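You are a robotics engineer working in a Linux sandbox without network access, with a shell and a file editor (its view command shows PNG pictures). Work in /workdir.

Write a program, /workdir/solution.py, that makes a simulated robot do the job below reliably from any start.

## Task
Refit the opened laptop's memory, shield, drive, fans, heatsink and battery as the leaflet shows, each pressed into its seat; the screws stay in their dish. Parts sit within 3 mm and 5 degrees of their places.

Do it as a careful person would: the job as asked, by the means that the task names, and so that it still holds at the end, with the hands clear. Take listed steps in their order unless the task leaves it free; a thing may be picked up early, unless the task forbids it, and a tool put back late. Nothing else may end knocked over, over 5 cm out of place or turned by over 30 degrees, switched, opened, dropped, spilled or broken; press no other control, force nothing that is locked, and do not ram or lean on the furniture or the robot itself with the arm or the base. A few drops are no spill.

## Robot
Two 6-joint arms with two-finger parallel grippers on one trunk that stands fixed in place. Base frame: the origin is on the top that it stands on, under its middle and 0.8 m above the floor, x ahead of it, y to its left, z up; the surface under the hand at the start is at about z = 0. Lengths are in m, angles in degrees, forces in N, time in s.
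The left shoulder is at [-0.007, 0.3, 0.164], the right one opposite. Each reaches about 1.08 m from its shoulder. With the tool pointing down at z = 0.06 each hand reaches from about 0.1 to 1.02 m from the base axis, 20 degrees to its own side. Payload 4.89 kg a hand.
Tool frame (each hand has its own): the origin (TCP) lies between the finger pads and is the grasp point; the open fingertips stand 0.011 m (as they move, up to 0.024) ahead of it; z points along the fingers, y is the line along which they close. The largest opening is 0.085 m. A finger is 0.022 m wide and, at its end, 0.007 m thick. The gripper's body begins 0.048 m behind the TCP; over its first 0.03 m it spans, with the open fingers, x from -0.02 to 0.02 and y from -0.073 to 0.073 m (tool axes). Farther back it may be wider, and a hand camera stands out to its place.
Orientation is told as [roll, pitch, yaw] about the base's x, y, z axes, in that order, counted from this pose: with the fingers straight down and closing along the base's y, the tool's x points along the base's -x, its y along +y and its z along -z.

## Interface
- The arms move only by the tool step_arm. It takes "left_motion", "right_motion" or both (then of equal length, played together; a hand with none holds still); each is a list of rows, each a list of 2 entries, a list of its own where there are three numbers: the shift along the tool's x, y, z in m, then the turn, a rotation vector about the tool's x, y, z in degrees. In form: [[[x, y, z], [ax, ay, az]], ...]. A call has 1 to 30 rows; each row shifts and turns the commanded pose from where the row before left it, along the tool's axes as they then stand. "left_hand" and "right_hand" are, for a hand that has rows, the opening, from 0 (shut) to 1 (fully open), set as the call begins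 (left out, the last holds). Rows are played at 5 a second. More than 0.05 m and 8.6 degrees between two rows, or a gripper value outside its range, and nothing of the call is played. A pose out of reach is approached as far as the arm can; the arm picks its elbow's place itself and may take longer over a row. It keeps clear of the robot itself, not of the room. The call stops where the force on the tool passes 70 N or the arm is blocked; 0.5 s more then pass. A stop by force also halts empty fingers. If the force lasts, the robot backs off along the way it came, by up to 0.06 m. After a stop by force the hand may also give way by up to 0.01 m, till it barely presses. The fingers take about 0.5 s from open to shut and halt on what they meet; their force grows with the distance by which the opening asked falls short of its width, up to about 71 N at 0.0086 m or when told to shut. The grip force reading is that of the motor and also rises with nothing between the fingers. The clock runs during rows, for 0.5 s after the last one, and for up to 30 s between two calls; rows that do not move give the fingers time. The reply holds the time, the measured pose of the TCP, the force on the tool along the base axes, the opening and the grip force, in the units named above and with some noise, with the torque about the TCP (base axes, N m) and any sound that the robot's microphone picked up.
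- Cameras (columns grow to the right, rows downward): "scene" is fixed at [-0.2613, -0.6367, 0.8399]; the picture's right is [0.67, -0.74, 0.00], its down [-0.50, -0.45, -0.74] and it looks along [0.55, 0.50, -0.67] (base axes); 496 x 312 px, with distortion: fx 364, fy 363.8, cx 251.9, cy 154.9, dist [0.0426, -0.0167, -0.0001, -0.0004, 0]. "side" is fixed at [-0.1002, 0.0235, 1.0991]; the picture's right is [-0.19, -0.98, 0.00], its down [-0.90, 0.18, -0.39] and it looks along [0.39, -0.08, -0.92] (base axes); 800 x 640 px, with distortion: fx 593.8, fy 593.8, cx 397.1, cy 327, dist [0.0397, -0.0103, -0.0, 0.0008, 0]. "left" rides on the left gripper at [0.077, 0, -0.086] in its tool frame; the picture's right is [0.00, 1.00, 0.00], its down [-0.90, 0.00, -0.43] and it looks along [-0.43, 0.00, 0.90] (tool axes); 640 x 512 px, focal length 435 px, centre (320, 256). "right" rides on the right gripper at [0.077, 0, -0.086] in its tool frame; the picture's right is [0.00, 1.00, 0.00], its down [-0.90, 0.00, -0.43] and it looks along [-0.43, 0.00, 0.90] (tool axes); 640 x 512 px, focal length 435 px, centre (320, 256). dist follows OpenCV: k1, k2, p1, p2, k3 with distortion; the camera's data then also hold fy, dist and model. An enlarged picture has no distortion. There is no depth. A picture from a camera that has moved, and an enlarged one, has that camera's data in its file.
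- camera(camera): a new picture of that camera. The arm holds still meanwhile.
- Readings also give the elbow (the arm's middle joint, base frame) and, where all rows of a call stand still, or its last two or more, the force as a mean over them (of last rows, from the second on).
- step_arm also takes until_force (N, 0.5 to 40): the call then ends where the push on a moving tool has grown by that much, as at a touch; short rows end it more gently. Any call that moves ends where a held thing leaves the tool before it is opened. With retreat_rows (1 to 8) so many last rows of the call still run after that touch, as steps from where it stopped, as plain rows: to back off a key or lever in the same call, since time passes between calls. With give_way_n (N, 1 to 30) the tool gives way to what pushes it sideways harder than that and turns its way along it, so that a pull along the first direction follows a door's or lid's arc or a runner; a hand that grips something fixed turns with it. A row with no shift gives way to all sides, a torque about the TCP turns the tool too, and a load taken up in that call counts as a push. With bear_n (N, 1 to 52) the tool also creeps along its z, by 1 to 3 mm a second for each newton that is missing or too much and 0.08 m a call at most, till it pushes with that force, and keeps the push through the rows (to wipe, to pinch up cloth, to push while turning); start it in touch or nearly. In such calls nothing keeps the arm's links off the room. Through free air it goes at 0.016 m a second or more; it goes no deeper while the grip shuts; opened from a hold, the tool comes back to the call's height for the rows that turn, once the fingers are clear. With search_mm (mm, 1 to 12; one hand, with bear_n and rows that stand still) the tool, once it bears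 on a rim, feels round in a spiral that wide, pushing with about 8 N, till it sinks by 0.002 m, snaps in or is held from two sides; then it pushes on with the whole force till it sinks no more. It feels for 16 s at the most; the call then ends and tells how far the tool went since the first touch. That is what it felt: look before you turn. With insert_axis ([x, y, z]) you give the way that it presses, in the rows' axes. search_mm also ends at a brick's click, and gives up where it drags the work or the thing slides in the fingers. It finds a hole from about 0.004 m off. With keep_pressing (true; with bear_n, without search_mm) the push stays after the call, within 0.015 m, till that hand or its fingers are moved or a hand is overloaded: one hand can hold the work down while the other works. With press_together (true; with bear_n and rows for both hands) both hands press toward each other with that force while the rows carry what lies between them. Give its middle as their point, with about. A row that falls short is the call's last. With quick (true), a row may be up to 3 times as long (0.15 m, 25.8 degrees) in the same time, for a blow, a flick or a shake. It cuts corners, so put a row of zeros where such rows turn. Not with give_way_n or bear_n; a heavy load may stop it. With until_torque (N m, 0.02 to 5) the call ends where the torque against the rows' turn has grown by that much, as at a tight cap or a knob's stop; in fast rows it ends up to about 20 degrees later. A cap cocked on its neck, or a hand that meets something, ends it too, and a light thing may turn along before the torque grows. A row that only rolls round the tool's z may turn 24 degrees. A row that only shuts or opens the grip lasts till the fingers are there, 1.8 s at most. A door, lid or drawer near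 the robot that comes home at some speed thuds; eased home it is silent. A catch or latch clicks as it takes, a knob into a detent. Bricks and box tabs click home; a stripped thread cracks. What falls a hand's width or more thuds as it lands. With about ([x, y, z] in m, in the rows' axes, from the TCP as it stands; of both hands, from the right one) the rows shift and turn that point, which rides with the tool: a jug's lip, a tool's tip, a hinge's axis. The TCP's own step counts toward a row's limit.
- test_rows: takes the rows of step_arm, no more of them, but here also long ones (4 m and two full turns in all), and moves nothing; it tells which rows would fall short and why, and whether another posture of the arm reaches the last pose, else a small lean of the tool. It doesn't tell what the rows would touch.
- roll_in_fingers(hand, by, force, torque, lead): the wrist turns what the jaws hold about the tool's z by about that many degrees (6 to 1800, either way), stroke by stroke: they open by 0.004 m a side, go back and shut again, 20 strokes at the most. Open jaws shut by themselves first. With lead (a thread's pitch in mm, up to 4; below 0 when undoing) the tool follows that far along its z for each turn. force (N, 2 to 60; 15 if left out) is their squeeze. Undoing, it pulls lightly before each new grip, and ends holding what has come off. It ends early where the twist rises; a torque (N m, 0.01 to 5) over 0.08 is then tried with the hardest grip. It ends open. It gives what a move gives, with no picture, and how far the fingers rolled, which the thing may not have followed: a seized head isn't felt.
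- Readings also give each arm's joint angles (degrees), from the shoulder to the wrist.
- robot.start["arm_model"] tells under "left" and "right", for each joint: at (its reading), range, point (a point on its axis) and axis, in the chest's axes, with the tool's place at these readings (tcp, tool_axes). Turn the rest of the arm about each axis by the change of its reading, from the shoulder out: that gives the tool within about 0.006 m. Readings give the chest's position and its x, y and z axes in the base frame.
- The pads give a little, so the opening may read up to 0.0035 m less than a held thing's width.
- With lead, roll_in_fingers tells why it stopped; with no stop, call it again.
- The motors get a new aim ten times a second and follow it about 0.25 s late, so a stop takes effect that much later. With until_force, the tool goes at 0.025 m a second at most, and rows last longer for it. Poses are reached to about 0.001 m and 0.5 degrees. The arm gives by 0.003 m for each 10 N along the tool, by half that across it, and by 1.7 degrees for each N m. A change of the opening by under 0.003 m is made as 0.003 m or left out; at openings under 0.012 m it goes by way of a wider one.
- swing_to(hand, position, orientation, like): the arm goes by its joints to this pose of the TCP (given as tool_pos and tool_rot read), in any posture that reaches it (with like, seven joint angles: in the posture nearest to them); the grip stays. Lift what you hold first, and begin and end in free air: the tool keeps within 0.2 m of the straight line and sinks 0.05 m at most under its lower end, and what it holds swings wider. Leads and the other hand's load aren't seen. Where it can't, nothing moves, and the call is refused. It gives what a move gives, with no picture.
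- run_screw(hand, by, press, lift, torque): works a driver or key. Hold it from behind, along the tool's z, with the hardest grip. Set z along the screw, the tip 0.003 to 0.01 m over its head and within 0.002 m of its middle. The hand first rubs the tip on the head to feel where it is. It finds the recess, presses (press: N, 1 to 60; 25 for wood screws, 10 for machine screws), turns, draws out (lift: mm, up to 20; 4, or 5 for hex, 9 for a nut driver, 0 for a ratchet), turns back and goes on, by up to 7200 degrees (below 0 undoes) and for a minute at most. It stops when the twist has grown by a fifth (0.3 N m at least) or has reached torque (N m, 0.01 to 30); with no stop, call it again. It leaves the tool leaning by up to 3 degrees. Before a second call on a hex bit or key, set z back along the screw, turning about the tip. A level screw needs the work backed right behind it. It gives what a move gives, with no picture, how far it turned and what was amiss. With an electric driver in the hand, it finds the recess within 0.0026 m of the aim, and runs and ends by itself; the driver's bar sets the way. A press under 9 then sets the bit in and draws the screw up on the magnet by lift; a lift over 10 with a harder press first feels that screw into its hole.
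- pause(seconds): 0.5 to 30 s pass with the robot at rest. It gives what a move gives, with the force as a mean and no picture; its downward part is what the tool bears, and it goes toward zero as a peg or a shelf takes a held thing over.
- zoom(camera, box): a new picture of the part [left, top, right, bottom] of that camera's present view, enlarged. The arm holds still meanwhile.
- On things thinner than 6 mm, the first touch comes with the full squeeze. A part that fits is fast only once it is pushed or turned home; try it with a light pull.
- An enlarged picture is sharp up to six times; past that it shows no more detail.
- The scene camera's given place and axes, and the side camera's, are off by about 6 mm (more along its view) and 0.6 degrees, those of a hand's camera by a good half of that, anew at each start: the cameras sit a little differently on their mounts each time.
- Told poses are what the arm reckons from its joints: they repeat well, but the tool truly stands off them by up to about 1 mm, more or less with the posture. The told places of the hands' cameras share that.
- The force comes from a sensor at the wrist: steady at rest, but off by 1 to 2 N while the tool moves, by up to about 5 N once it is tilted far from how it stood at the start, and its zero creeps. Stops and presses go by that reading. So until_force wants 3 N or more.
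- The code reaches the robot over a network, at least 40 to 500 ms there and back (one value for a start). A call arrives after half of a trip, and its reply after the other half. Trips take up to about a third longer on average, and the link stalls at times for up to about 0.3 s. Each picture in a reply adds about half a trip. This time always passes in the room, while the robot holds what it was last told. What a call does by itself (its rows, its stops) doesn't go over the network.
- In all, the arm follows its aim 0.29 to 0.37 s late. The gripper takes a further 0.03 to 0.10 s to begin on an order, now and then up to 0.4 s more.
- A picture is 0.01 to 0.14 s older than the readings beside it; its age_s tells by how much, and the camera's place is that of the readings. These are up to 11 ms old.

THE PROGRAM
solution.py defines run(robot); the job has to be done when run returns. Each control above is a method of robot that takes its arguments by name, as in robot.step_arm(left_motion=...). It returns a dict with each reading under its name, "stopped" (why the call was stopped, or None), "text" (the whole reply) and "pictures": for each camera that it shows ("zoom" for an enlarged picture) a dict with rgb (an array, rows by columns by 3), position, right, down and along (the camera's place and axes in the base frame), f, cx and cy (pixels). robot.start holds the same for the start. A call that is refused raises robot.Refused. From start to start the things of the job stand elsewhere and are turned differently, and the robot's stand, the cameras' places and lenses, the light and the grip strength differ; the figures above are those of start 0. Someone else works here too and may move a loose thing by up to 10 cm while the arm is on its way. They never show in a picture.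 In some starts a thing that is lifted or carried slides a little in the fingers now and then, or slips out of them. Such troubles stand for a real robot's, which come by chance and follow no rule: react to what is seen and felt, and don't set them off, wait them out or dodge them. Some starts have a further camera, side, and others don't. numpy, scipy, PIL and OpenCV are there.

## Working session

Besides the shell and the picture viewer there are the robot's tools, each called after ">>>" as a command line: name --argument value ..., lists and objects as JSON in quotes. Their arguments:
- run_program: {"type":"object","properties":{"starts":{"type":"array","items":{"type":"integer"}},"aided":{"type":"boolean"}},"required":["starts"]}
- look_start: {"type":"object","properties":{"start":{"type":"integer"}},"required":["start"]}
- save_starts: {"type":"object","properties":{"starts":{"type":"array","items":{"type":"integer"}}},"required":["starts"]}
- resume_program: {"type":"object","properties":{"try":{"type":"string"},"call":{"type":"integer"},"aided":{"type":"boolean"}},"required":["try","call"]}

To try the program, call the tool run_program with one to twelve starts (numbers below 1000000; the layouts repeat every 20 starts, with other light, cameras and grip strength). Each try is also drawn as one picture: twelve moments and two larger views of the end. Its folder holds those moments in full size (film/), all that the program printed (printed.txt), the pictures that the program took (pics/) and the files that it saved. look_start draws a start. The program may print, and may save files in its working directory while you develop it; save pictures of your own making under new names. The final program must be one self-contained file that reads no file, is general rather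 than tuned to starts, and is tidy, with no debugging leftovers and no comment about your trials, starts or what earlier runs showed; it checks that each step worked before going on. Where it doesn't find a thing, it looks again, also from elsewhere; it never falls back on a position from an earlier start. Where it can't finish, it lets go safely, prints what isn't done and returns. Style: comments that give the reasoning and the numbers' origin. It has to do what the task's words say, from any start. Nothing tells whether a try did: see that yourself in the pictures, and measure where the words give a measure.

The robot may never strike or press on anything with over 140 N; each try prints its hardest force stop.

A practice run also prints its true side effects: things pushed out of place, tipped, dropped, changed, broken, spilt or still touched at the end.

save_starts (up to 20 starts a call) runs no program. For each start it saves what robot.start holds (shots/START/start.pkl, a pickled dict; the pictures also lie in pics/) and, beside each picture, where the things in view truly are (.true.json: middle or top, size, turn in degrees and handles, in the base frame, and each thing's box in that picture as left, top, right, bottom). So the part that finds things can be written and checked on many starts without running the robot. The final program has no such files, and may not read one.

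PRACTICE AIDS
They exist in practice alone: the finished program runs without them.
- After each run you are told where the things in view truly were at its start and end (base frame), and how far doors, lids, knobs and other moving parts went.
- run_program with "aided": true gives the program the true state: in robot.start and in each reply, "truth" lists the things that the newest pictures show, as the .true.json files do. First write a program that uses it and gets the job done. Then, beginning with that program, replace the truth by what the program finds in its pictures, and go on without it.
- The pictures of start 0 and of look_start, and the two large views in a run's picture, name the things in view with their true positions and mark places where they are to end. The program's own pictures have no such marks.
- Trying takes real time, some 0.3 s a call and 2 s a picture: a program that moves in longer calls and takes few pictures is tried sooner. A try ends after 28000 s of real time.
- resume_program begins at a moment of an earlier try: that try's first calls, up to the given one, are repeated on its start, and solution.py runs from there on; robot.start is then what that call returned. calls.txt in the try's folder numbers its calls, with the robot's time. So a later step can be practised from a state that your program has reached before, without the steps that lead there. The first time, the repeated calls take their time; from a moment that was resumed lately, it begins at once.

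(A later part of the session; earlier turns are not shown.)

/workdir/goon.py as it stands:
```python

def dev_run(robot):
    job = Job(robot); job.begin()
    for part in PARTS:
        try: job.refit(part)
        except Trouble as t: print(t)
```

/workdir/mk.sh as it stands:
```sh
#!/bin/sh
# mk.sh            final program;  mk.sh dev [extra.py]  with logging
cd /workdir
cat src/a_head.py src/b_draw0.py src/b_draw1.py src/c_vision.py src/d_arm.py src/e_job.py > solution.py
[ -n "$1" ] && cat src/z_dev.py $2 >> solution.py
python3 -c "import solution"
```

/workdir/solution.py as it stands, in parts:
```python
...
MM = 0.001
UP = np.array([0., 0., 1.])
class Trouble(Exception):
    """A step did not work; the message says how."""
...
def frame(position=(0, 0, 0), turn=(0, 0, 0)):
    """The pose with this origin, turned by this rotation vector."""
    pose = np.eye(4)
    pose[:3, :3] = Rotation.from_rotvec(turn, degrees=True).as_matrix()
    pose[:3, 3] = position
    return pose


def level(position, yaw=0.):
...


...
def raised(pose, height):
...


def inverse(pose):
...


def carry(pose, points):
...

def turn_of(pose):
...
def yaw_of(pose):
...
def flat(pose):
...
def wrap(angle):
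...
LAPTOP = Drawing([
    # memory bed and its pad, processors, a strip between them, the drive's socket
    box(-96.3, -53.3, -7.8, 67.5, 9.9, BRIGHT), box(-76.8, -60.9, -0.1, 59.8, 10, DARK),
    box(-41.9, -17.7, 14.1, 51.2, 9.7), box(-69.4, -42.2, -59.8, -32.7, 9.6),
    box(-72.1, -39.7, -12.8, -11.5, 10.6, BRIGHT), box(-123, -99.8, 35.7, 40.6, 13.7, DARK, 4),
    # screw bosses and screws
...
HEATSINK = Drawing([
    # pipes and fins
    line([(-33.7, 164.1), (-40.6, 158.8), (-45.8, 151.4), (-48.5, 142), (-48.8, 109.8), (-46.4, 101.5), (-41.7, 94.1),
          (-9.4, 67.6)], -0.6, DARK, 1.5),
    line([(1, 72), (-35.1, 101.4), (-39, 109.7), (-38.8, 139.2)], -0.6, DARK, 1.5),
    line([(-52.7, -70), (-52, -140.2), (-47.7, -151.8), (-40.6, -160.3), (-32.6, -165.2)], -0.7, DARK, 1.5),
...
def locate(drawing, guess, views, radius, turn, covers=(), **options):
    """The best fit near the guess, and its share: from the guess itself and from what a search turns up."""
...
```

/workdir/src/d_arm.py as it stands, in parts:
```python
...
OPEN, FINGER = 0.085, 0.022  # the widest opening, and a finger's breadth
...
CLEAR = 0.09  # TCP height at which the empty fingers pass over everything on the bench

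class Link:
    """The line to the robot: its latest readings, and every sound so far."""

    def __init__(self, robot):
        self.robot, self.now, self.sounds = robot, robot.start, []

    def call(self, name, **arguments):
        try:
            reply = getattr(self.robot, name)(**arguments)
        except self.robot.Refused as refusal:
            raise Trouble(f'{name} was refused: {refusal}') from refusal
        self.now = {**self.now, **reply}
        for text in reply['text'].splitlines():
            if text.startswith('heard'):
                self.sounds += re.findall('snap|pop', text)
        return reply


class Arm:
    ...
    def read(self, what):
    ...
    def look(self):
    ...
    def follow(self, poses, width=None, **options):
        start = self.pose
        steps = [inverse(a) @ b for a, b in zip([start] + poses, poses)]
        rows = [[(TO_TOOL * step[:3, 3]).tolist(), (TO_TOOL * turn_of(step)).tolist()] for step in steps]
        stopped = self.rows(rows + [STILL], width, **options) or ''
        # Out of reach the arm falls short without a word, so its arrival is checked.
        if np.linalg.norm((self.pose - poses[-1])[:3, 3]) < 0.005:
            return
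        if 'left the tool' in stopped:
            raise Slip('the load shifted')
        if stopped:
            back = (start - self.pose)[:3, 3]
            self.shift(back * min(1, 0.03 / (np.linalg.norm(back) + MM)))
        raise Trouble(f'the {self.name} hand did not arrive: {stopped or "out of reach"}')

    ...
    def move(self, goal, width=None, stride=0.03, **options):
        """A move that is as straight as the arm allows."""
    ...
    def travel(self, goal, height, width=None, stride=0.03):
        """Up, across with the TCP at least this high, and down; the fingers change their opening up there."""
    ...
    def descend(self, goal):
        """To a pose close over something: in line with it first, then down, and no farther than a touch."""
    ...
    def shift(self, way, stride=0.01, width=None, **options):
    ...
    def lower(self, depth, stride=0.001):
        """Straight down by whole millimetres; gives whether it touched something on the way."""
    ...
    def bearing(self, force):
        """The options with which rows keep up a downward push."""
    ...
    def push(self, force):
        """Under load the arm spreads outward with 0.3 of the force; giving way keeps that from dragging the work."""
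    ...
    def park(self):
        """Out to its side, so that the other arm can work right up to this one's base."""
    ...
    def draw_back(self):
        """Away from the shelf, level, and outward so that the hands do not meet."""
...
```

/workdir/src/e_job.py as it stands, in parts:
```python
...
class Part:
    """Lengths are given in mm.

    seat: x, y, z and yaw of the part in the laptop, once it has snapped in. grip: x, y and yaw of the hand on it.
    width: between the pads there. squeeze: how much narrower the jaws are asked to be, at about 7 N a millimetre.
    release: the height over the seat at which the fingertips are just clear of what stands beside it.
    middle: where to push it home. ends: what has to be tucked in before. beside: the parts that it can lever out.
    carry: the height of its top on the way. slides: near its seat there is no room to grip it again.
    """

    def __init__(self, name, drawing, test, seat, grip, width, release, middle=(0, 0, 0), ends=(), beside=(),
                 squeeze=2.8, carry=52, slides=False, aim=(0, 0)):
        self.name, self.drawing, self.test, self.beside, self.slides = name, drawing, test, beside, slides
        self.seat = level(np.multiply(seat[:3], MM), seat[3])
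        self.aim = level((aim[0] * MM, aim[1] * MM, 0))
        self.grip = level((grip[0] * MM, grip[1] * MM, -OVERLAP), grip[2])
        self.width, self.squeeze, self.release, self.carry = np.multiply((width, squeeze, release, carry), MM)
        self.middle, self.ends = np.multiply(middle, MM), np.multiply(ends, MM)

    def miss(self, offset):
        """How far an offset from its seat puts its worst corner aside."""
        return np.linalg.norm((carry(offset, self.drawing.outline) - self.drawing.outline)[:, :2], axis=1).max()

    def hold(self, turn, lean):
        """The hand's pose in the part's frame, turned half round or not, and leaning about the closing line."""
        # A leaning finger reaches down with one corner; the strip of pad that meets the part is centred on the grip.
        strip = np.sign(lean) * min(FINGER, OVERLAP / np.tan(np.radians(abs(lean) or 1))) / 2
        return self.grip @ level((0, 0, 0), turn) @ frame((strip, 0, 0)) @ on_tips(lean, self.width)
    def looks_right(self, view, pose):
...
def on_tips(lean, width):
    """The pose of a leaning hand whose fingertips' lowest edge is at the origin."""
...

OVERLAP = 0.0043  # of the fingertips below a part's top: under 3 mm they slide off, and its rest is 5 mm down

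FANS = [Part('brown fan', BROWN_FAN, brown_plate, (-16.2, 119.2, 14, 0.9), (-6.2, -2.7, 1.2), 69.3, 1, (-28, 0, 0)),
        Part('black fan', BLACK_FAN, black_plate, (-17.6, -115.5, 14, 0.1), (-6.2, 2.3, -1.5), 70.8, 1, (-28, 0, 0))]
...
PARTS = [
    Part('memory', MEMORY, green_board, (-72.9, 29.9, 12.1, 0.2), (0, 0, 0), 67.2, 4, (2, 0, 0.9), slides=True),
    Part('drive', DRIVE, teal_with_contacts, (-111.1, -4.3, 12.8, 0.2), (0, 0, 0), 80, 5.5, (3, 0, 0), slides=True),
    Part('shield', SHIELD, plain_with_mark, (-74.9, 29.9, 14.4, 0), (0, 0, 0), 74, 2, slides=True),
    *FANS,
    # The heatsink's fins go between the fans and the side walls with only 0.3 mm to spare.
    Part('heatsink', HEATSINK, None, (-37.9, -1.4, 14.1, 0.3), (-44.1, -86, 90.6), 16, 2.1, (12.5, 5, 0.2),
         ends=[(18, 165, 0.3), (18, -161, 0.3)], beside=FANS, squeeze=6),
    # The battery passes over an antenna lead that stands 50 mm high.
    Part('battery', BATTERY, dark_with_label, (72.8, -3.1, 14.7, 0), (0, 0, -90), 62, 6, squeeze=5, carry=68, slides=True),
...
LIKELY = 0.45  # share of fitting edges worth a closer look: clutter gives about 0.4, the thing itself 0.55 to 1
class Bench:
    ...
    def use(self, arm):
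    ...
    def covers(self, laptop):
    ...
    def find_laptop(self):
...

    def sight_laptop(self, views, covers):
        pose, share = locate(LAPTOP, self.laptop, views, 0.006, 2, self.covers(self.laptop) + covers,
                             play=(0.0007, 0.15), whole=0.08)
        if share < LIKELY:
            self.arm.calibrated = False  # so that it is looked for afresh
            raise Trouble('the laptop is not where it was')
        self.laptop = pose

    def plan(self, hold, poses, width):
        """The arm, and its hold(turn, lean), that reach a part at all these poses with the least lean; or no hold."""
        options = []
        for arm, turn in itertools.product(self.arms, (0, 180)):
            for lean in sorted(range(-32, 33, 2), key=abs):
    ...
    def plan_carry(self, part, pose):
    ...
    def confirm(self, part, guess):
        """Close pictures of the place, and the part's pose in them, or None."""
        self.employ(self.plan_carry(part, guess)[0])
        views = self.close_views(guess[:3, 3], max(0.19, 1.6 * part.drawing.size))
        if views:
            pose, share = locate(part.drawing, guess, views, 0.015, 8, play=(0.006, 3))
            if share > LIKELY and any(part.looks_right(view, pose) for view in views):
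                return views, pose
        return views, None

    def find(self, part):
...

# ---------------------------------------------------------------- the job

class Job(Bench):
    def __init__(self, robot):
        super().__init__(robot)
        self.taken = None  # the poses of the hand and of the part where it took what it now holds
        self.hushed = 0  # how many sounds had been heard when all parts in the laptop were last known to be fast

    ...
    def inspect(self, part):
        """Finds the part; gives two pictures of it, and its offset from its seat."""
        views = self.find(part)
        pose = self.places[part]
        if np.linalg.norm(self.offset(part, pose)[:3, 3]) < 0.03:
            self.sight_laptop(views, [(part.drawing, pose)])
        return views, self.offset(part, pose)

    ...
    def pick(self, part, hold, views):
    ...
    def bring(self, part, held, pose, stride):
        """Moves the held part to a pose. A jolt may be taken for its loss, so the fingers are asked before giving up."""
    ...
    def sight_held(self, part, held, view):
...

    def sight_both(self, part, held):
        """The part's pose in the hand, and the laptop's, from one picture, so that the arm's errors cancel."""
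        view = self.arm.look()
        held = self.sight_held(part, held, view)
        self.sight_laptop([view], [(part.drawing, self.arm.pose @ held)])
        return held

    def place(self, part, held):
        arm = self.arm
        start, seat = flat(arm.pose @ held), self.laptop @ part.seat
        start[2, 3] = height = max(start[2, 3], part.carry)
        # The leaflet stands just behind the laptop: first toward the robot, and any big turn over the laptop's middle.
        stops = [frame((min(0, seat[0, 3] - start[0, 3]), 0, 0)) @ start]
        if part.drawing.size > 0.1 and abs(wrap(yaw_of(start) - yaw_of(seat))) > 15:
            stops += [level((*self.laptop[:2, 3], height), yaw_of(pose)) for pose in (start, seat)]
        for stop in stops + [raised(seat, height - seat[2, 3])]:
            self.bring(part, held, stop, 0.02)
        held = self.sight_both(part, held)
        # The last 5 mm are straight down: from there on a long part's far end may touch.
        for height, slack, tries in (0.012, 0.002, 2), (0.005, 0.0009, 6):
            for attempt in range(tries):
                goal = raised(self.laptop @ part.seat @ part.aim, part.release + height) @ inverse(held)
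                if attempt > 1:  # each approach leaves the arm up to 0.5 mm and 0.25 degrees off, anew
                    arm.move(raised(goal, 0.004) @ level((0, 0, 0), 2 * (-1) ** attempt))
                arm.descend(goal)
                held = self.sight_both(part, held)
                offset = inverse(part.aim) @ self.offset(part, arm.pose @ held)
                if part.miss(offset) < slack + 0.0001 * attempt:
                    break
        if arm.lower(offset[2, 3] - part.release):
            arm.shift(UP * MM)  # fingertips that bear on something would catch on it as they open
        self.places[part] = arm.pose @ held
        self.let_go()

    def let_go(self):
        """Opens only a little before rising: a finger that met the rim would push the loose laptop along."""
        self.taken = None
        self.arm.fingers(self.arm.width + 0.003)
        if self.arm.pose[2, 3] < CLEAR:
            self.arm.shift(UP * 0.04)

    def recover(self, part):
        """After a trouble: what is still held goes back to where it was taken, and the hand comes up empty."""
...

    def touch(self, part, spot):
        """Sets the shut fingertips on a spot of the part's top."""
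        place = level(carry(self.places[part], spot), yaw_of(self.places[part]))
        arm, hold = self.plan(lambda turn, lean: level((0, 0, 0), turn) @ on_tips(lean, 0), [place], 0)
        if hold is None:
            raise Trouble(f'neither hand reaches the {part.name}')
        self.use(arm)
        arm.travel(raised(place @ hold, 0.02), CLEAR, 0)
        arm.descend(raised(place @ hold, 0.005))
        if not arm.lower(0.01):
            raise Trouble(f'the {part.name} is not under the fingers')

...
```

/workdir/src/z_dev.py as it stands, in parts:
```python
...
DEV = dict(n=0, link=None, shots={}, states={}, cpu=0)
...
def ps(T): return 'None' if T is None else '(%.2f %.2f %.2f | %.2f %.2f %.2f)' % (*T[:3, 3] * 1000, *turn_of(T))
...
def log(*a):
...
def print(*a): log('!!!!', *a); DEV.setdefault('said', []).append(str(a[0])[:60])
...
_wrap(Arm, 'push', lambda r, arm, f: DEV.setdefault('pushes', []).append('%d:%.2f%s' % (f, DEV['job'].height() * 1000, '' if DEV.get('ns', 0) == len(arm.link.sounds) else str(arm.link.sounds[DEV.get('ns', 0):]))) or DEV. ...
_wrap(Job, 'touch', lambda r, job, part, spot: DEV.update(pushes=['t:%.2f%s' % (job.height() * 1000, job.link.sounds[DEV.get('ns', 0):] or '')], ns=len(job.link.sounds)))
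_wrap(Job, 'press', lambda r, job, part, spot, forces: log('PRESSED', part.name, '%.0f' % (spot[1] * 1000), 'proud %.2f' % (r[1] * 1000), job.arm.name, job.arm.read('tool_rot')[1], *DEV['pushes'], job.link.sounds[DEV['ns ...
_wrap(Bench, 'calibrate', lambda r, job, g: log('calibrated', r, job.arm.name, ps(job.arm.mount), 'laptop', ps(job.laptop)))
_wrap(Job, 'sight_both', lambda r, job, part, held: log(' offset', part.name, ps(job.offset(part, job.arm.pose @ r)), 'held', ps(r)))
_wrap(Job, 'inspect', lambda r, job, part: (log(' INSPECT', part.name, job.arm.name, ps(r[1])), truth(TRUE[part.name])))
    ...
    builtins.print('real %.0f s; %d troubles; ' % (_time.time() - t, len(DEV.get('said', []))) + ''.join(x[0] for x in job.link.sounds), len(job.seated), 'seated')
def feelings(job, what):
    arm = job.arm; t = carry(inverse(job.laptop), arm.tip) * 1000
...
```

View /workdir/v/b.png

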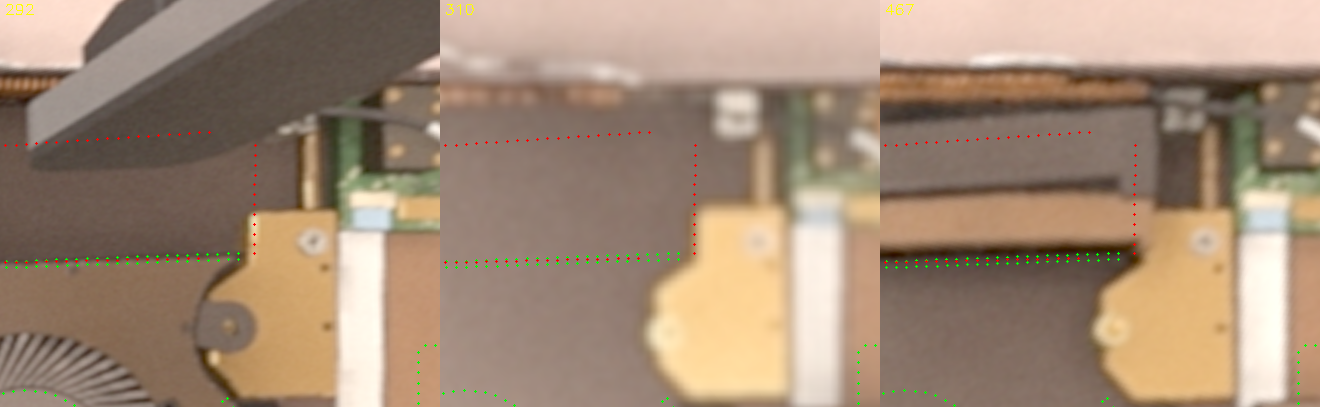

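```bash
cd /workdir && grep -n "locate\|!!!!\|>>\|offset\|INSPECT" runs/064_start2/log.txt | awk -F: '{print $2":"$3}' | awk '$1>=60 && $1<=135' | sed 's/  */ /g' | cut -c1-150 | head -50; grep " tip \[" runs/064_start2/log.txt | awk '$1>=70 && $1<=110' | sed 's/  */ /g' | cut -c1-150; sed -n 1,44p src/b_draw1.py | cut -c1-200
```

```text
 60 122.3 locate LAPTOP [60] (297.31 304.98 3.74 | 0.22 0.03 0.20) 0.85 moved (-1.27 4.16 3.53 | 0.22 0.01 0.13):
 62 126.2 locate LAPTOP [62] (295.03 301.03 3.85 | 0.10 0.16 0.21) 0.85 moved (-3.56 0.21 3.64 | 0.11 0.14 0.14):
 64 130.0 locate LAPTOP [64] (298.14 297.51 3.90 | -0.09 0.03 0.21) 0.84 moved (-0.45 -3.32 3.68 | -0.08 0.00 0.14):
 68 137.6 locate MEMORY [66, 68] (226.38 331.30 13.18 | -0.52 -1.14 -0.26) 0.70 moved (0.69 0.61 -2.52 | -0.35 -1.29 -0.43):
 68 137.6 locate LAPTOP [66, 68] (299.05 301.77 0.14 | 0.02 0.01 0.22) 0.91 moved (-0.01 0.36 0.13 | 0.02 0.01 0.01):
 68 137.6 INSPECT memory right (0.35 -0.08 0.91 | -0.55 -1.15 -0.68):
 84 167.7 locate MEMORY [82, 84] (226.10 331.17 12.65 | -0.29 -0.75 -0.15) 0.73 moved (-0.30 -0.13 -0.53 | 0.24 0.39 0.11):
 84 167.7 locate LAPTOP [82, 84] (299.04 301.60 0.35 | 0.03 0.06 0.21) 0.92 moved (-0.01 -0.17 0.20 | 0.01 0.05 -0.01):
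 84 167.7 INSPECT memory right (0.06 -0.06 0.11 | -0.32 -0.81 -0.56):
 98 205.7 locate DRIVE [96, 98] (195.63 638.07 17.78 | 0.37 0.98 89.48) 0.93 moved (0.86 -0.37 1.83 | 0.45 0.76 0.06):
 98 205.7 INSPECT drive left (10.11 341.13 4.35 | 0.30 0.95 89.07):
 98 205.7 >> pick drive:
101 211.0 locate DRIVE [96, 98, 101] (195.67 638.04 17.61 | 0.38 0.76 89.56) 0.90 moved (-0.03 -0.04 -0.17 | -0.13 -0.15 0.08):
111 225.4 locate DRIVE [111] (194.80 637.68 51.65 | 0.55 0.60 89.52) 0.98 moved (-0.07 1.07 0.23 | 0.01 -0.20 -0.04):
111 225.4 >> place drive:
114 232.4 locate DRIVE [114] (186.69 295.97 51.29 | 0.01 -0.06 0.37) 0.88 moved (-0.18 -1.47 0.05 | 0.03 -0.10 0.17):
114 232.4 locate LAPTOP [114] (298.51 301.67 0.26 | 0.03 0.05 0.82) 0.39 moved (-0.53 0.07 -0.09 | 0.00 -0.01 0.61):
114 232.4 !!!! drive: the laptop is not where it was
123 253.8 locate LAPTOP [123] (298.46 301.06 -0.16 | 0.01 0.10 0.07) 0.94 moved (-0.58 -0.54 -0.50 | -0.02 0.04 -0.14):
125 257.6 locate LAPTOP [125] (299.09 301.28 0.10 | 0.00 0.04 0.08) 0.91 moved (0.05 -0.32 -0.24 | -0.03 -0.02 -0.13):
127 261.4 locate LAPTOP [127] (298.66 300.99 -0.26 | 0.06 0.05 0.08) 0.91 moved (-0.38 -0.61 -0.61 | 0.03 -0.01 -0.14):
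131 268.8 locate DRIVE [129, 131] (195.62 638.24 18.34 | 0.79 0.86 89.16) 0.90 moved (0.20 0.06 0.73 | 0.33 -0.20 -0.40):
131 268.8 INSPECT drive left (9.48 341.49 5.53 | 0.80 0.86 88.91):
131 268.8 >> pick drive:
134 274.3 locate DRIVE [129, 131, 134] (195.70 638.22 18.12 | 1.00 0.60 89.18) 0.88 moved (-0.02 -0.08 -0.22 | -0.04 -0.30 0.03):
 71 143.5 right {'until_force': 3.5} tip [228.44 331.44 19.63] [0.1, -0.1, -0.2] F [0.2, -0.7, -0.4] w 0.0 43.2 
 72 145.7 right {'until_force': 3.5} tip [228.34 331.44 14.63] [0.1, -0.1, -0.2] F [0.0, -0.4, 0.7] w 0.0 50.0 ['stopped in row 8 (righ the force on t
 73 148.0 right {'give_way_n': 2, 'bear_n': 10} tip [228.58 331.53 14.33] [0.3, -0.2, -0.2] F [-0.7, -0.2, 10.0] w 0.0 49.5 
 74 150.3 right {'give_way_n': 2, 'bear_n': 25} tip [228.53 331.75 13.93] [0.6, -0.3, -0.2] F [-1.3, -2.3, 25.2] w 0.0 50.1 
 75 152.7 right {'give_way_n': 2, 'bear_n': 50} tip [228.15 331.34 12.74] [1.3, -0.6, -0.2] F [-0.4, -1.8, 48.9] w 0.0 49.5 ['heard: snap']
 76 155.0 right {'give_way_n': 2, 'bear_n': 25} tip [228.17 331.33 12.93] [0.8, -0.4, -0.2] F [0.8, 0.6, 24.7] w 0.0 50.1 
 77 157.3 right {'give_way_n': 2, 'bear_n': 10} tip [228.18 331.27 13.23] [0.4, -0.2, -0.2] F [-0.7, 0.5, 9.7] w 0.0 49.7 
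 78 159.7 right {'give_way_n': 2, 'bear_n': 2} tip [227.84 330.24 13.33] [0.1, -0.1, -0.2] F [0.4, -0.6, 0.9] w 0.0 49.8 
107 220.7 left {'until_force': 3.5} tip [195.42 633.35 20.95] [0.4, 31.9, 89.9] F [-0.8, 0.1, 1.4] w 0.0853 0.0 
108 222.2 left {'left_hand': 0.908} tip [195.46 632.16 19. ] [0.0, 32.2, 89.7] F [-1.1, 0.2, 1.4] w 0.0797 16.8 
# All in mm, measured from pictures of the things themselves. The laptop's origin is on the bench under its
# middle, x from the hinges to the battery bay, y to the left. A part's origin is on its top face, and its axes
# are the laptop's once it is seated.
LAPTOP = Drawing([
    # memory bed and its pad, processors, a strip between them, the drive's socket
    box(-96.3, -53.3, -7.8, 67.5, 9.9, BRIGHT), box(-76.8, -60.9, -0.1, 59.8, 10, DARK),
    box(-41.9, -17.7, 14.1, 51.2, 9.7), box(-69.4, -42.2, -59.8, -32.7, 9.6),
    box(-72.1, -39.7, -12.8, -11.5, 10.6, BRIGHT), box(-123, -99.8, 35.7, 40.6, 13.7, DARK, 4),
    # screw bosses and screws
    *(ring(x, y, 2.3, 12, BRIGHT) for x, y in (
        (-13.2, 58.7), (-10.2, 21.8), (-45.6, -5.5), (-27.7, -50.7), (-56.5, -79.4), (-76.4, -31),
        (-70.4, 130), (13.7, -140.6), (-8.4, -76.9), (-110.9, -44.4))),
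    ring(13.8, 11.8, 4.3, 10.5, BRIGHT), ring(13.4, -63.9, 4.1, 10.6, BRIGHT), ring(-70.6, 109.5, 3.6, 10.4, BRIGHT),
    # chips and plugs
    box(-5.1, 2.4, 70.7, 78, 10.2, DARK), box(-3.4, 3.7, -34.4, -27.2, 10.2, DARK),
    box(-5.7, 0.7, -12.4, -6.5, 10.3, DARK), box(-19.7, -13.8, -70.7, -65.5, 10.2, DARK),
    box(-114.3, -107.1, 54.7, 62.1, 10.2, DARK), box(8.8, 15.1, 50.5, 68.5, 11.8, DARK, 2),
    box(1.1, 6.6, -71.8, -64.4, 11.7, DARK, 2),
    # ribbon cables
    line([(21, 17.1), (58, 16.5)], 8.8, BRIGHT), line([(58, 27.6), (21, 27.8)], 8.9, BRIGHT),
    line([(40.5, 88), (40.7, 155)], 8.3, BRIGHT), line([(34.4, 155), (34.1, 88)], 8.3, BRIGHT),
    line([(54.9, -159.5), (55, -87.4), (41, -88)], 8.7, BRIGHT), line([(30, -20.6), (61, -20.6)], 8.7, BRIGHT),
    # labels and brackets
    box(46.5, 58.6, -13.3, -1, 8.8, BRIGHT), box(82.4, 93.7, -162, -151.8, 8.5, BRIGHT),
    box(77.7, 87.5, 11.3, 21.6, 8.7, BRIGHT), box(51.2, 61.4, -85.6, -64.7, 8, BRIGHT),
    box(-120.4, -108.6, -81.9, -65.5, 11.3, BRIGHT), box(-101.6, -98.3, 71.7, 97, 11.7, BRIGHT),
    box(16.5, 29.1, -163.8, -137.3, 9.6, BRIGHT), line([(32.6, 132), (32.1, 159.7), (19.6, 159.5)], 9.1, BRIGHT),
    box(63.3, 84.9, 160.6, 165.6, 11.4, BRIGHT), box(-111.7, -103.2, -100.2, -91.3, 12.5, BRIGHT),
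    # the right hinge with its screws, and the corner beside it
    line([(-95.6, -121.2), (-112.8, -120.7), (-112.4, -155.2), (-101.9, -155), (-101.1, -136)], 11.1),
    ring(-107.1, -137.3, 1.9, 11.9, BRIGHT), ring(-104, -131.2, 1.5, 11.6, DARK), ring(-109.5, -144.1, 1.5, 11.6, DARK),
    box(-109.9, -105, -169.2, -164, 10.1, DARK), box(-100.2, -94.7, -139.1, -135.3, 11.2, BRIGHT),
    line([(-83, -175), (-83.1, -165.3), (-96, -165.3), (-96.1, -175)], 13.6),
    # where the green board meets the dark film and the fan bays
    line([(14.2, 98.6), (6.6, 91.3), (-0.5, 86.3), (-8.8, 82.9), (-5.6, 62.7), (3.2, 46), (4.1, -1), (-13.7, -1.8),
          (-14, -12.1), (-21, -11.3), (-26.1, -50.1), (-25.3, -77.4), (-13.4, -78.4), (-3.2, -81.4), (5, -86.6),
          (11.4, -93.7)], 9.9, BRIGHT),
    line([(-90.2, -155.8), (-91.6, -115.2), (-93.7, -38.1), (-98.1, -37.1), (-97.8, 33.2)], 9.9, BRIGHT),
], outline=[(-127, -181), (127, -181), (127, 181), (-127, 181)])

MEMORY = Drawing([  # board, label, chip, contacts
    line([(-15, -33.8), (15, -33.8), (15, 33.8), (-15, 33.8)], 0, EITHER, 0.8), box(-3.6, 7.6, -14, 27, 0.9, BRIGHT),
    box(-3.9, 8.2, -29.7, -18, 0.8, DARK), box(-15, -12, -32.6, 32.6, 0, BRIGHT)])
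```

```bash
cd /workdir && cp -r src src_bak_1915 && python3 - <<'EOF'
import re
p='src/e_job.py'; s=open(p).read()
def rep(a,b,cnt=1):
    global s
    assert s.count(a)>=1,a
    s=s.replace(a,b,cnt)
rep('''    middle: where to push it home. ends: what has to be tucked in before. beside: the parts that it can lever out.
    carry: the height of its top on the way. slides: near its seat there is no room to grip it again.
    """

    def __init__(self, name, drawing, test, seat, grip, width, release, middle=(0, 0, 0), ends=(), beside=(),
                 squeeze=2.8, carry=52, slides=False, aim=(0, 0)):
        self.name, self.drawing, self.test, self.beside, self.slides = name, drawing, test, beside, slides
        self.seat = level(np.multiply(seat[:3], MM), seat[3])
        self.aim = level((aim[0] * MM, aim[1] * MM, 0))
        self.grip = level((grip[0] * MM, grip[1] * MM, -OVERLAP), grip[2])
        self.width, self.squeeze, self.release, self.carry = np.multiply((width, squeeze, release, carry), MM)
''','''    middle: where to push it home. ends: what has to be tucked in before. beside: the parts that it can lever out.
    carry: the height of its top on the way. slides: near its seat there is little room to grip it again.
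    way: the offsets from its seat through which it goes in, if not straight down. hover: the height over the first
    of them, or over the release, from which on its far ends may touch.
    """

    def __init__(self, name, drawing, test, seat, grip, width, release=0, middle=(0, 0, 0), ends=(), beside=(),
                 squeeze=2.8, carry=52, slides=False, way=None, hover=5):
        self.name, self.drawing, self.test, self.beside, self.slides = name, drawing, test, beside, slides
        self.seat = level(np.multiply(seat[:3], MM), seat[3])
        self.way = way or [frame(UP * release * MM)]
        self.grip = level((grip[0] * MM, grip[1] * MM, -OVERLAP), grip[2])
        self.width, self.squeeze, self.hover, self.carry = np.multiply((width, squeeze, hover, carry), MM)
''')
rep('''OVERLAP = 0.0043''','''def tipped(x, y, tilt):
    """An offset (mm, degrees) of the heatsink from its seat, with its left fin down and its right end up."""
    return frame((x * MM, y * MM + 0.17, 0), (-tilt, 0, 0)) @ frame((0, -0.17, 0))


OVERLAP = 0.0043''')
rep('''    # The heatsink's fins go between the fans and the side walls with only 0.3 mm to spare.
    Part('heatsink', HEATSINK, None, (-37.9, -1.4, 14.1, 0.3), (-44.1, -86, 90.6), 16, 2.1, (12.5, 5, 0.2),
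         ends=[(18, 165, 0.3), (18, -161, 0.3)], beside=FANS, squeeze=6),
''','''    # The heatsink's fins go between the fans and the side walls with about a millimetre of play. Something overhangs
    # the place of the left fin's front corner, so that fin goes down 6 mm farther back and is slid forward under it.
    Part('heatsink', HEATSINK, None, (-37.9, -1.4, 14.1, 0.3), (-44.1, -86, 90.6), 16, middle=(12.5, 5, 0.2),
         ends=[(18, -161, 0.3), (18, 165, 0.3)], beside=FANS, squeeze=6, hover=9,
         way=[tipped(-6, 0.4, 2.5), tipped(-6, 0.2, 2.5), tipped(0, 0.2, 2.5), tipped(0, -0.3, 1.4)]),
''')
rep('''    def sight_laptop(self, views, covers):
        pose, share = locate(LAPTOP, self.laptop, views, 0.006, 2, self.covers(self.laptop) + covers,
                             play=(0.0007, 0.15), whole=0.08)
        if share < LIKELY:
            self.arm.calibrated = False  # so that it is looked for afresh
            raise Trouble('the laptop is not where it was')
        self.laptop = pose
''','''    def sight_laptop(self, views, covers):
        """Follows the loose laptop over a few millimetres; gives whether these pictures show it there."""
        pose, share = locate(LAPTOP, self.laptop, views, 0.006, 2, self.covers(self.laptop) + covers,
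                             play=(0.0007, 0.15), whole=0.08)
        if share > LIKELY:
            self.laptop = pose
        return share > LIKELY

    def lose_laptop(self):
        self.arm.calibrated = False  # so that it is looked for afresh
        raise Trouble('the laptop is not where it was')
''')
rep('''        if views:
            pose, share = locate(part.drawing, guess, views, 0.015, 8, play=(0.006, 3))
            if share > LIKELY and any(part.looks_right(view, pose) for view in views):
                return views, pose
        return views, None
''','''        best, best_share = None, LIKELY
        # It may have dropped since: to the height of the laptop's inside and of the parts' rests, or to the bench.
        for height in (guess[2, 3], 0.015, 0.005) if views else ():
            start = level((*guess[:2, 3], height), yaw_of(guess))
            pose, share = locate(part.drawing, start, views, 0.015, 8, play=(0.006, 3))
            if share > best_share and any(part.looks_right(view, pose) for view in views):
                best, best_share = pose, share
            if best_share > 0.75:
                break
        return views, best
''')
rep('''        if np.linalg.norm(self.offset(part, pose)[:3, 3]) < 0.03:
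            self.sight_laptop(views, [(part.drawing, pose)])
''','''        if np.linalg.norm(self.offset(part, pose)[:3, 3]) < 0.03 and not self.sight_laptop(views, [(part.drawing, pose)]):
            self.lose_laptop()
''')
i=s.index('    def sight_both('); j=s.index('    def let_go(')
s=s[:i]+'''    def sight_both(self, part, held):
        """The part's pose in the hand, and whether the laptop shows too: in one picture the arm's errors cancel."""
        view = self.arm.look()
        held = self.sight_held(part, held, view)
        return held, self.sight_laptop([view], [(part.drawing, self.arm.pose @ held)])

    def approach(self, part, held):
        """Carries the part over its seat and makes sure that the laptop is still there."""
        arm = self.arm
        start, seat = flat(arm.pose @ held), self.laptop @ part.seat
        start[2, 3] = height = max(start[2, 3], part.carry)
        # The leaflet stands just behind the laptop: first toward the robot, and any big turn over the laptop's middle.
        stops = [frame((min(0, seat[0, 3] - start[0, 3]), 0, 0)) @ start]
        if part.drawing.size > 0.1 and abs(wrap(yaw_of(start) - yaw_of(seat))) > 15:
            stops += [level((*self.laptop[:2, 3], height), yaw_of(pose)) for pose in (start, seat)]
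        over = raised(seat, height - seat[2, 3])
        for stop in stops + [over]:
            self.bring(part, held, stop, 0.02)
        held, seen = self.sight_both(part, held)
        if not seen:  # a hand that leans far looks along the laptop rather than into it
            self.bring(part, held, level((*self.laptop[:2, 3], 0.12), yaw_of(seat)), 0.02)
            held, seen = self.sight_both(part, held)
            self.bring(part, held, over, 0.02)
        if not seen:
            self.lose_laptop()
        return held

    def place(self, part, held):
        arm, held = self.arm, self.approach(part, held)
        for height, slack, tries in (part.hover + 0.007, 0.002, 2), (part.hover, 0.0009, 6):
            for attempt in range(tries):
                goal = raised(self.laptop @ part.seat @ part.way[0], height) @ inverse(held)
                if attempt > 1:  # each approach leaves the arm up to 0.5 mm and 0.25 degrees off, anew
                    arm.move(raised(goal, 0.004) @ level((0, 0, 0), 2 * (-1) ** attempt))
                arm.descend(goal)
                held = self.sight_both(part, held)[0]
                offset = inverse(raised(self.laptop @ part.seat @ part.way[0], height)) @ arm.pose @ held
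                if part.miss(offset) < slack + 0.0001 * attempt:
                    break
        if arm.lower(height + offset[2, 3]):
            arm.shift(UP * MM)  # fingertips that bear on something would catch on it as they open
        for offset in part.way[1:]:
            self.bring(part, held, self.laptop @ part.seat @ offset, 0.002)
        self.places[part] = self.laptop @ part.seat
        self.let_go()

'''+s[j:]
i=s.index('    def touch('); 
s=s[:i]+'''    def touch(self, part, spot, width=0):
        """Sets the fingertips, this far apart along the part's y, on a spot of its top."""
        place = level(carry(self.places[part], spot), yaw_of(self.places[part]))
        arm, hold = self.plan(lambda turn, lean: level((0, 0, 0), turn) @ on_tips(lean, width), [place], width)
        if hold is None:
            raise Trouble(f'neither hand reaches the {part.name}')
        self.use(arm)
        arm.travel(raised(place @ hold, 0.02), CLEAR, width)
        arm.descend(raised(place @ hold, 0.005))
        if not arm.lower(0.016):
            raise Trouble(f'the {part.name} is not under the fingers')

    def slide(self, part):
        """Draws the part to its seat under the fingertips, whose rubber holds better than what it lies on."""
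        self.touch(part, (0, 0, 0), min(OPEN, np.ptp(part.drawing.outline[:, 1]) - 0.022))  # spread, to turn it too
        arm = self.arm
        goal = flat(self.laptop @ part.seat) @ inverse(flat(self.places[part])) @ arm.pose
        goal[2, 3] = arm.pose[2, 3]
        arm.move(goal, stride=0.003, **arm.bearing(4))
        arm.shift(UP * 0.03, 0.005)

    def loose(self):
        """How many parts in the laptop are not fast: the newest, less one for each snap and plus one for each pop."""
        sounds = self.link.sounds[self.hushed:]
        return 1 - sounds.count('snap') + sounds.count('pop')

    def press(self, part, spot, forces):
        """Pushes harder and harder until something snaps; gives how high over its seat the spot stood at first."""
        before, force = self.loose(), 0
        self.touch(part, spot)
        proud = self.height() - carry(self.laptop @ part.seat, spot)[2]
        for harder in forces:
            if self.loose() < before:
                break
            force = harder
            self.arm.push(force)
        # Eased off by steps: an arm that springs back all at once drags the part out of its seat again.
        for step in [step for step in (25, 10, 2) if step < force]:
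            self.arm.push(step)
        self.arm.shift(UP * 0.03, 0.005)
        return proud

    def press_beside(self, part, forces, allowed):
        """A pop does not tell which part came loose, so they are pressed in turn until no more than allowed are."""
        for other in part.beside:
            if self.loose() > allowed and 'pop' in self.link.sounds[self.hushed:]:
                self.places[other] = self.laptop @ self.seated[other]
                self.press(other, other.middle, forces)

    def fasten(self, part, force):
        """Presses the part in, and again those beside it that it levers out; gives whether all of them are fast."""
        for end in part.ends:
            if self.loose() > 0:
                self.press(part, end, [force])
        for effort in range(1, 4):
            heard = len(self.link.sounds)
            self.press_beside(part, PUSHES[:effort], 1)
            if self.loose() > 0:
                proud = self.press(part, part.middle, PUSHES)
                self.press_beside(part, PUSHES[:effort], 0)
            if self.loose() <= 0:
                return True
            if len(self.link.sounds) == heard and (effort == 3 or proud > PROUD or not part.beside):
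                return proud < PROUD  # all is down and takes the full push in silence: a snap went unheard
        return False

    def refit(self, part):
        """Looks, does what the part's place calls for, and looks again, until it is fast in its seat."""
        fast, forces, slides = False, [], 0
        for _ in range(20):
            try:
                views, offset = self.inspect(part)
                miss = part.miss(offset)
                if (fast or self.loose() <= 0) and miss < 0.003:
                    self.seated[part], self.hushed = part.seat @ offset, len(self.link.sounds)
                    return
                fast = False
                if miss < 0.002 and forces:
                    fast = self.fasten(part, forces.pop(0))
                elif miss < 0.012 and part.slides and slides < 3:
                    forces, slides = [20], slides + 1
                    self.slide(part)
                else:
                    arm, hold = self.plan_carry(part, self.places[part])
                    if hold is None:
                        raise Trouble(f'neither hand reaches both the {part.name} and its seat')
                    if arm is self.arm:
                        forces, slides = [20], 0
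                        self.place(part, self.pick(part, hold, views))
            except Trouble as trouble:
                print(f'{part.name}: {trouble}')
                self.recover(part)
        raise Trouble(f'the {part.name} is not seated')

    def begin(self):
        for arm in self.arms:
            arm.draw_back()
        self.arms[1].park()
        self.find_laptop()


def run(robot):
    job = Job(robot)
    job.begin()
    for part in PARTS:
        job.refit(part)
'''
rep('''# ---------------------------------------------------------------- the job

''','''# ---------------------------------------------------------------- the job

PUSHES = (10, 25, 52)  # N: push fits take up to 45, and the force reading may be 5 off
PROUD = 0.001  # a part that has not snapped in stands 1.1 mm higher, one that has caught on an edge 2 mm or more


''')
open(p,'w').write(s)

p='src/d_arm.py'; s=open(p).read()
rep('''        start = self.pose
        steps = [inverse(a) @ b for a, b in zip([start] + poses, poses)]
''','''        start = self.pose
        poses = [pose for a, b in zip([start] + poses, poses) for pose in between(a, b)]
        steps = [inverse(a) @ b for a, b in zip([start] + poses, poses)]
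''')
rep('''class Link:''','''def between(start, end):
    """Poses up to the end that are no farther apart than a row may step (0.05 m, 8.6 degrees)."""
    step = inverse(start) @ end
    count = int(max(np.linalg.norm(step[:3, 3]) / 0.045, np.linalg.norm(turn_of(step)) / 8)) + 1
    return [start @ frame(step[:3, 3] * share, turn_of(step) * share) for share in np.linspace(0, 1, count + 1)[1:]]


class Link:''')
open(p,'w').write(s)

p='src/z_dev.py'; s=open(p).read()
s=s[:s.index('def feelings(')]
rep("lambda r, job, part, spot: DEV.update(pushes","lambda r, job, part, spot, *a: DEV.update(pushes")
rep("'proud %.2f' % (r[1] * 1000), job.arm.name","'proud %.2f' % (r * 1000), 'loose', job.loose(), job.arm.name")
rep("log(' offset', part.name, ps(job.offset(part, job.arm.pose @ r)), 'held', ps(r))","log(' offset', part.name, ps(job.offset(part, job.arm.pose @ r[0])), 'held', ps(r[0]), r[1])")
open(p,'w').write(s)
EOF
cp src_bak_1915/z_dev.py old_dev.py; ./mk.sh dev goon.py && grep -n "release\|\.aim" solution.py | head; df -h /workdir | tail -1; du -sh runs
```

```text
681:    release: the height over the seat at which the fingertips are just clear of what stands beside it.
685:    of them, or over the release, from which on its far ends may touch.
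688:    def __init__(self, name, drawing, test, seat, grip, width, release=0, middle=(0, 0, 0), ends=(), beside=(),
692:        self.way = way or [frame(UP * release * MM)]
/dev/vda        252G  2.8G   79G   4% /
1.2G	runs
```

>>> run_program --starts '[20,21,22,23,25,26,27,28,30,32,33,38]'

```text
start 20: the program ran to its end; ended at 1124 s after 546 calls; force stops 0; side effects: none; picture: runs/083_start20/film.png
truly, at the start (base frame, m): memory module middle [0.235, 0.12, 0.016], turned -90.0 degrees; memory shield middle [0.17, 0.12, 0.013], turned -90.0 degrees; teal ssd middle [0.203, 0.025, 0.016], turned 0.0 degrees; brown cooling fan middle [0.191, 0.317, 0.018], turned -90.0 degrees; black cooling fan middle [0.195, 0.227, 0.018], turned -90.0 degrees; heatsink middle [0.342, 0.181, 0.016], turned -90.0 degrees; laptop battery middle [0.474, -0.43, 0.005], turned -90.0 degrees; bit magnetiser middle [0.435, -0.021, 0.01], turned -90.0 degrees; red screwdriver middle [0.33, -0.062, 0.007], turned 98.0 degrees; laptop leaflet middle [0.584, -0.058, 0.133], turned -90.0 degrees; keyboard ribbon cable middle [0.338, -0.314, 0.009], turned to -0.0 degrees (shut 0.0, open 50.0); sensor ribbon cable middle [0.327, -0.35, 0.01], turned to -0.0 degrees (shut 0.0, open 50.0); usb board ribbon cable middle [0.331, -0.38, 0.009], turned to -0.0 degrees (shut 0.0, open 50.0); backlight ribbon cable middle [0.326, -0.339, 0.01], turned to -0.0 degrees (shut 0.0, open 50.0); red antenna lead middle [0.362, -0.503, 0.045], turned to 150.0 degrees (shut 0.0, open 150.0); usb board connector latch middle [0.314, -0.379, 0.012], turned to -0.0 degrees (shut 0.0, open 90.0)
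truly, at the end (base frame, m): memory module middle [0.227, -0.269, 0.012], turned -90.0 degrees; memory shield middle [0.224, -0.269, 0.012], turned -90.0 degrees; teal ssd middle [0.189, -0.303, 0.012], turned -90.0 degrees; brown cooling fan middle [0.271, -0.183, 0.011], turned -89.0 degrees; black cooling fan middle [0.274, -0.408, 0.011], turned -90.0 degrees; heatsink middle [0.262, -0.3, 0.012], turned -90.0 degrees; laptop battery middle [0.359, -0.302, 0.013], turned -90.0 degrees; keyboard ribbon cable middle [0.338, -0.314, 0.009], turned to -0.0 degrees (shut 0.0, open 50.0); touchpad ribbon cable middle [0.338, -0.276, 0.009], turned to 0.0 degrees (shut 0.0, open 50.0); keyboard connector latch middle [0.315, -0.314, 0.012], turned to -0.0 degrees (shut 0.0, open 90.0); backlight ribbon cable middle [0.326, -0.339, 0.01], turned to -0.0 degrees (shut 0.0, open 50.0); touchpad connector latch middle [0.314, -0.276, 0.012], turned to -0.0 degrees (shut 0.0, open 90.0); backlight connector latch middle [0.315, -0.339, 0.012], turned to -0.0 degrees (shut 0.0, open 90.0); sensor ribbon cable middle [0.327, -0.35, 0.01], turned to -0.0 degrees (shut 0.0, open 50.0); laptop lid middle [0.299, -0.3, 0.003], turned to -0.0 degrees (shut 0.0, open 135.0); usb board ribbon cable middle [0.331, -0.38, 0.009], turned to 0.0 degrees (shut 0.0, open 50.0)
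truly, parts that move: keyboard ribbon cable turns from 0 (shut) to 50 (open) degrees: -0 at the start, -0 to -0 on the way, -0 at the end; sensor ribbon cable turns from 0 (shut) to 50 (open) degrees: -0 at the start, -0 to -0 on the way, -0 at the end; usb board ribbon cable turns from 0 (shut) to 50 (open) degrees: -0 at the start, -0 to -0 on the way, 0 at the end; backlight ribbon cable turns from 0 (shut) to 50 (open) degrees: -0 at the start, -0 to -0 on the way, -0 at the end; red antenna lead turns from 0 (shut) to 150 (open) degrees: 150 at the start, 150 to 150 on the way, 150 at the end; usb board connector latch turns from 0 (shut) to 90 (open) degrees: -0 at the start, -0 to -0 on the way, -0 at the end; keyboard connector latch turns from 0 (shut) to 90 (open) degrees: -0 at the start, -0 to -0 on the way, -0 at the end; white antenna lead turns from 0 (shut) to 150 (open) degrees: 0 at the start, 0 to 0 on the way, 0 at the end
real 1390 s; 0 troubles; sssssss 7 seated

start 21: the program ran to its end; ended at 1284 s after 710 calls; force stops 0; side effects: none; picture: runs/083_start21/film.png
truly, at the start (base frame, m): memory module middle [0.235, 0.12, 0.016], turned -90.0 degrees; memory shield middle [0.17, 0.12, 0.013], turned -90.0 degrees; teal ssd middle [0.203, 0.025, 0.016], turned 0.0 degrees; brown cooling fan middle [0.191, 0.317, 0.018], turned -90.0 degrees; black cooling fan middle [0.195, 0.227, 0.018], turned -90.0 degrees; heatsink middle [0.342, 0.181, 0.016], turned -90.0 degrees; laptop battery middle [0.474, -0.43, 0.005], turned -90.0 degrees; red antenna lead middle [0.362, -0.503, 0.045], turned to 150.0 degrees (shut 0.0, open 150.0); usb board ribbon cable middle [0.331, -0.38, 0.009], turned to -0.0 degrees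 (shut 0.0, open 50.0); sensor ribbon cable middle [0.327, -0.35, 0.01], turned to -0.0 degrees (shut 0.0, open 50.0); backlight ribbon cable middle [0.326, -0.339, 0.01], turned to -0.0 degrees (shut 0.0, open 50.0); keyboard ribbon cable middle [0.338, -0.314, 0.009], turned to -0.0 degrees (shut 0.0, open 50.0); keyboard connector latch middle [0.314, -0.314, 0.012], turned to -0.0 degrees (shut 0.0, open 90.0); touchpad ribbon cable middle [0.337, -0.276, 0.009], turned to -0.0 degrees (shut 0.0, open 50.0); laptop leaflet middle [0.581, -0.005, 0.133], turned -91.0 degrees; laptop lid middle [0.299, -0.3, 0.003], turned to -0.0 degrees (shut 0.0, open 135.0)
truly, at the end (base frame, m): memory module middle [0.226, -0.269, 0.012], turned -89.0 degrees; memory shield middle [0.224, -0.269, 0.012], turned -90.0 degrees; teal ssd middle [0.19, -0.089, 0.001], turned -33.0 degrees; brown cooling fan middle [0.27, -0.183, 0.011], turned -91.0 degrees; black cooling fan middle [0.274, -0.408, 0.011], turned -89.0 degrees; heatsink middle [0.261, -0.3, 0.012], turned -90.0 degrees; laptop battery middle [0.359, -0.302, 0.013], turned -90.0 degrees; keyboard ribbon cable middle [0.337, -0.314, 0.009], turned to -0.0 degrees (shut 0.0, open 50.0); touchpad ribbon cable middle [0.337, -0.276, 0.009], turned to 0.0 degrees (shut 0.0, open 50.0); keyboard connector latch middle [0.314, -0.314, 0.012], turned to -0.0 degrees (shut 0.0, open 90.0); backlight ribbon cable middle [0.326, -0.339, 0.01], turned to 0.0 degrees (shut 0.0, open 50.0); touchpad connector latch middle [0.313, -0.276, 0.012], turned to -0.0 degrees (shut 0.0, open 90.0); backlight connector latch middle [0.314, -0.339, 0.012], turned to -0.0 degrees (shut 0.0, open 90.0); sensor ribbon cable middle [0.326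, -0.35, 0.01], turned to -0.0 degrees (shut 0.0, open 50.0); sensor connector latch middle [0.314, -0.35, 0.012], turned to -0.0 degrees (shut 0.0, open 90.0); laptop lid middle [0.299, -0.3, 0.003], turned to -0.0 degrees (shut 0.0, open 135.0)
truly, parts that move: red antenna lead turns from 0 (shut) to 150 (open) degrees: 150 at the start, 150 to 150 on the way, 150 at the end; usb board ribbon cable turns from 0 (shut) to 50 (open) degrees: -0 at the start, -0 to -0 on the way, -0 at the end; sensor ribbon cable turns from 0 (shut) to 50 (open) degrees: -0 at the start, -0 to -0 on the way, -0 at the end; backlight ribbon cable turns from 0 (shut) to 50 (open) degrees: -0 at the start, -0 to -0 on the way, 0 at the end; keyboard ribbon cable turns from 0 (shut) to 50 (open) degrees: -0 at the start, -0 to -0 on the way, -0 at the end; keyboard connector latch turns from 0 (shut) to 90 (open) degrees: -0 at the start, -0 to -0 on the way, -0 at the end; touchpad ribbon cable turns from 0 (shut) to 50 (open) degrees: -0 at the start, -0 to -0 on the way, 0 at the end; laptop lid turns from 0 (shut) to 135 (open) degrees: -0 at the start, -0 to -0 on the way, -0 at the end
real 1618 s; 22 troubles; ssssss 6 seated

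start 22: the program ran to its end; ended at 958 s after 492 calls; force stops 0; side effects: none; picture: runs/083_start22/film.png
truly, at the start (base frame, m): memory module middle [0.228, 0.734, 0.016], turned -91.0 degrees; memory shield middle [0.163, 0.734, 0.013], turned -91.0 degrees; teal ssd middle [0.196, 0.639, 0.016], turned -1.0 degrees; brown cooling fan middle [0.186, 0.931, 0.018], turned -91.0 degrees; black cooling fan middle [0.189, 0.841, 0.018], turned -91.0 degrees; heatsink middle [0.336, 0.793, 0.016], turned -91.0 degrees; laptop battery middle [0.474, 0.17, 0.005], turned -90.0 degrees; red antenna lead middle [0.363, 0.097, 0.045], turned to 150.0 degrees (shut 0.0, open 150.0); test button middle [0.584, -0.093, 0.026], slid to -0.0 (shut 0.0, open 0.002); nylon spudger middle [0.38, -0.035, 0.003], turned 87.0 degrees; drive tester middle [0.59, -0.06, 0.012], turned -90.0 degrees; tweezers leg middle [0.313, 0.057, 0.004], turned to -0.0 degrees (shut 0.0, open 3.0); blue memory module middle [0.385, -0.13, 0.001], turned -95.0 degrees; steel tweezers middle [0.323, 0.063, 0.005], turned -90.0 degrees; laptop parts rest middle [0.259, 0.788, 0.008], turned -91.0 degrees; left fan wheel middle [0.198, 0.934, 0.018], turned to 0.0 degrees (shut 0.0, open 360.0)
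truly, at the end (base frame, m): memory module middle [0.227, 0.331, 0.012], turned -90.0 degrees; memory shield middle [0.224, 0.331, 0.012], turned -90.0 degrees; teal ssd middle [0.189, 0.296, 0.012], turned -90.0 degrees; brown cooling fan middle [0.271, 0.417, 0.011], turned -89.0 degrees; black cooling fan middle [0.274, 0.192, 0.011], turned -90.0 degrees; heatsink middle [0.262, 0.3, 0.012], turned -90.0 degrees; laptop battery middle [0.359, 0.298, 0.013], turned -90.0 degrees; keyboard ribbon cable middle [0.338, 0.286, 0.009], turned to 0.0 degrees (shut 0.0, open 50.0); touchpad ribbon cable middle [0.338, 0.324, 0.009], turned to -0.0 degrees (shut 0.0, open 50.0); keyboard connector latch middle [0.315, 0.286, 0.012], turned to -0.0 degrees (shut 0.0, open 90.0); touchpad connector latch middle [0.314, 0.324, 0.012], turned to -0.0 degrees (shut 0.0, open 90.0); backlight ribbon cable middle [0.326, 0.261, 0.01], turned to -0.0 degrees (shut 0.0, open 50.0); backlight connector latch middle [0.315, 0.261, 0.012], turned to -0.0 degrees (shut 0.0, open 90.0); sensor ribbon cable middle [0.327, 0.25, 0.01], turned to -0.0 degrees (shut 0.0, open 50.0); sensor connector latch middle [0.315, 0.25, 0.012], turned to -0.0 degrees (shut 0.0, open 90.0); laptop lid middle [0.299, 0.3, 0.003], turned to -0.0 degrees (shut 0.0, open 135.0)
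truly, parts that move: red antenna lead turns from 0 (shut) to 150 (open) degrees: 150 at the start, 150 to 150 on the way, 150 at the end; test button slides from 0 (shut) to 2 (open) mm: -0 at the start, -0 to -0 on the way, -0 at the end; tweezers leg turns from 0 (shut) to 3 (open) degrees: -0 at the start, -0 to -0 on the way, -0 at the end; left fan wheel turns from 0 (shut) to 360 (open) degrees: 0 at the start, -0.3 to 0 on the way, -0.3 at the end; right fan wheel turns from 0 (shut) to 360 (open) degrees: -0 at the start, -0.1 to 1 on the way, 1 at the end; usb board ribbon cable turns from 0 (shut) to 50 (open) degrees: -0 at the start, -0 to -0 on the way, -0 at the end; spray pump head slides from 0 (shut) to 6 (open) mm: -0 at the start, -0 to -0 on the way, -0 at the end; syringe plunger slides from 0 (shut) to 30 (open) mm: 0 at the start, 0 to 0 on the way, 0 at the end
real 1191 s; 0 troubles; sssssss 7 seated

start 23: the program ran to its end; ended at 930 s after 464 calls; force stops 0; side effects: none; picture: runs/083_start23/film.png
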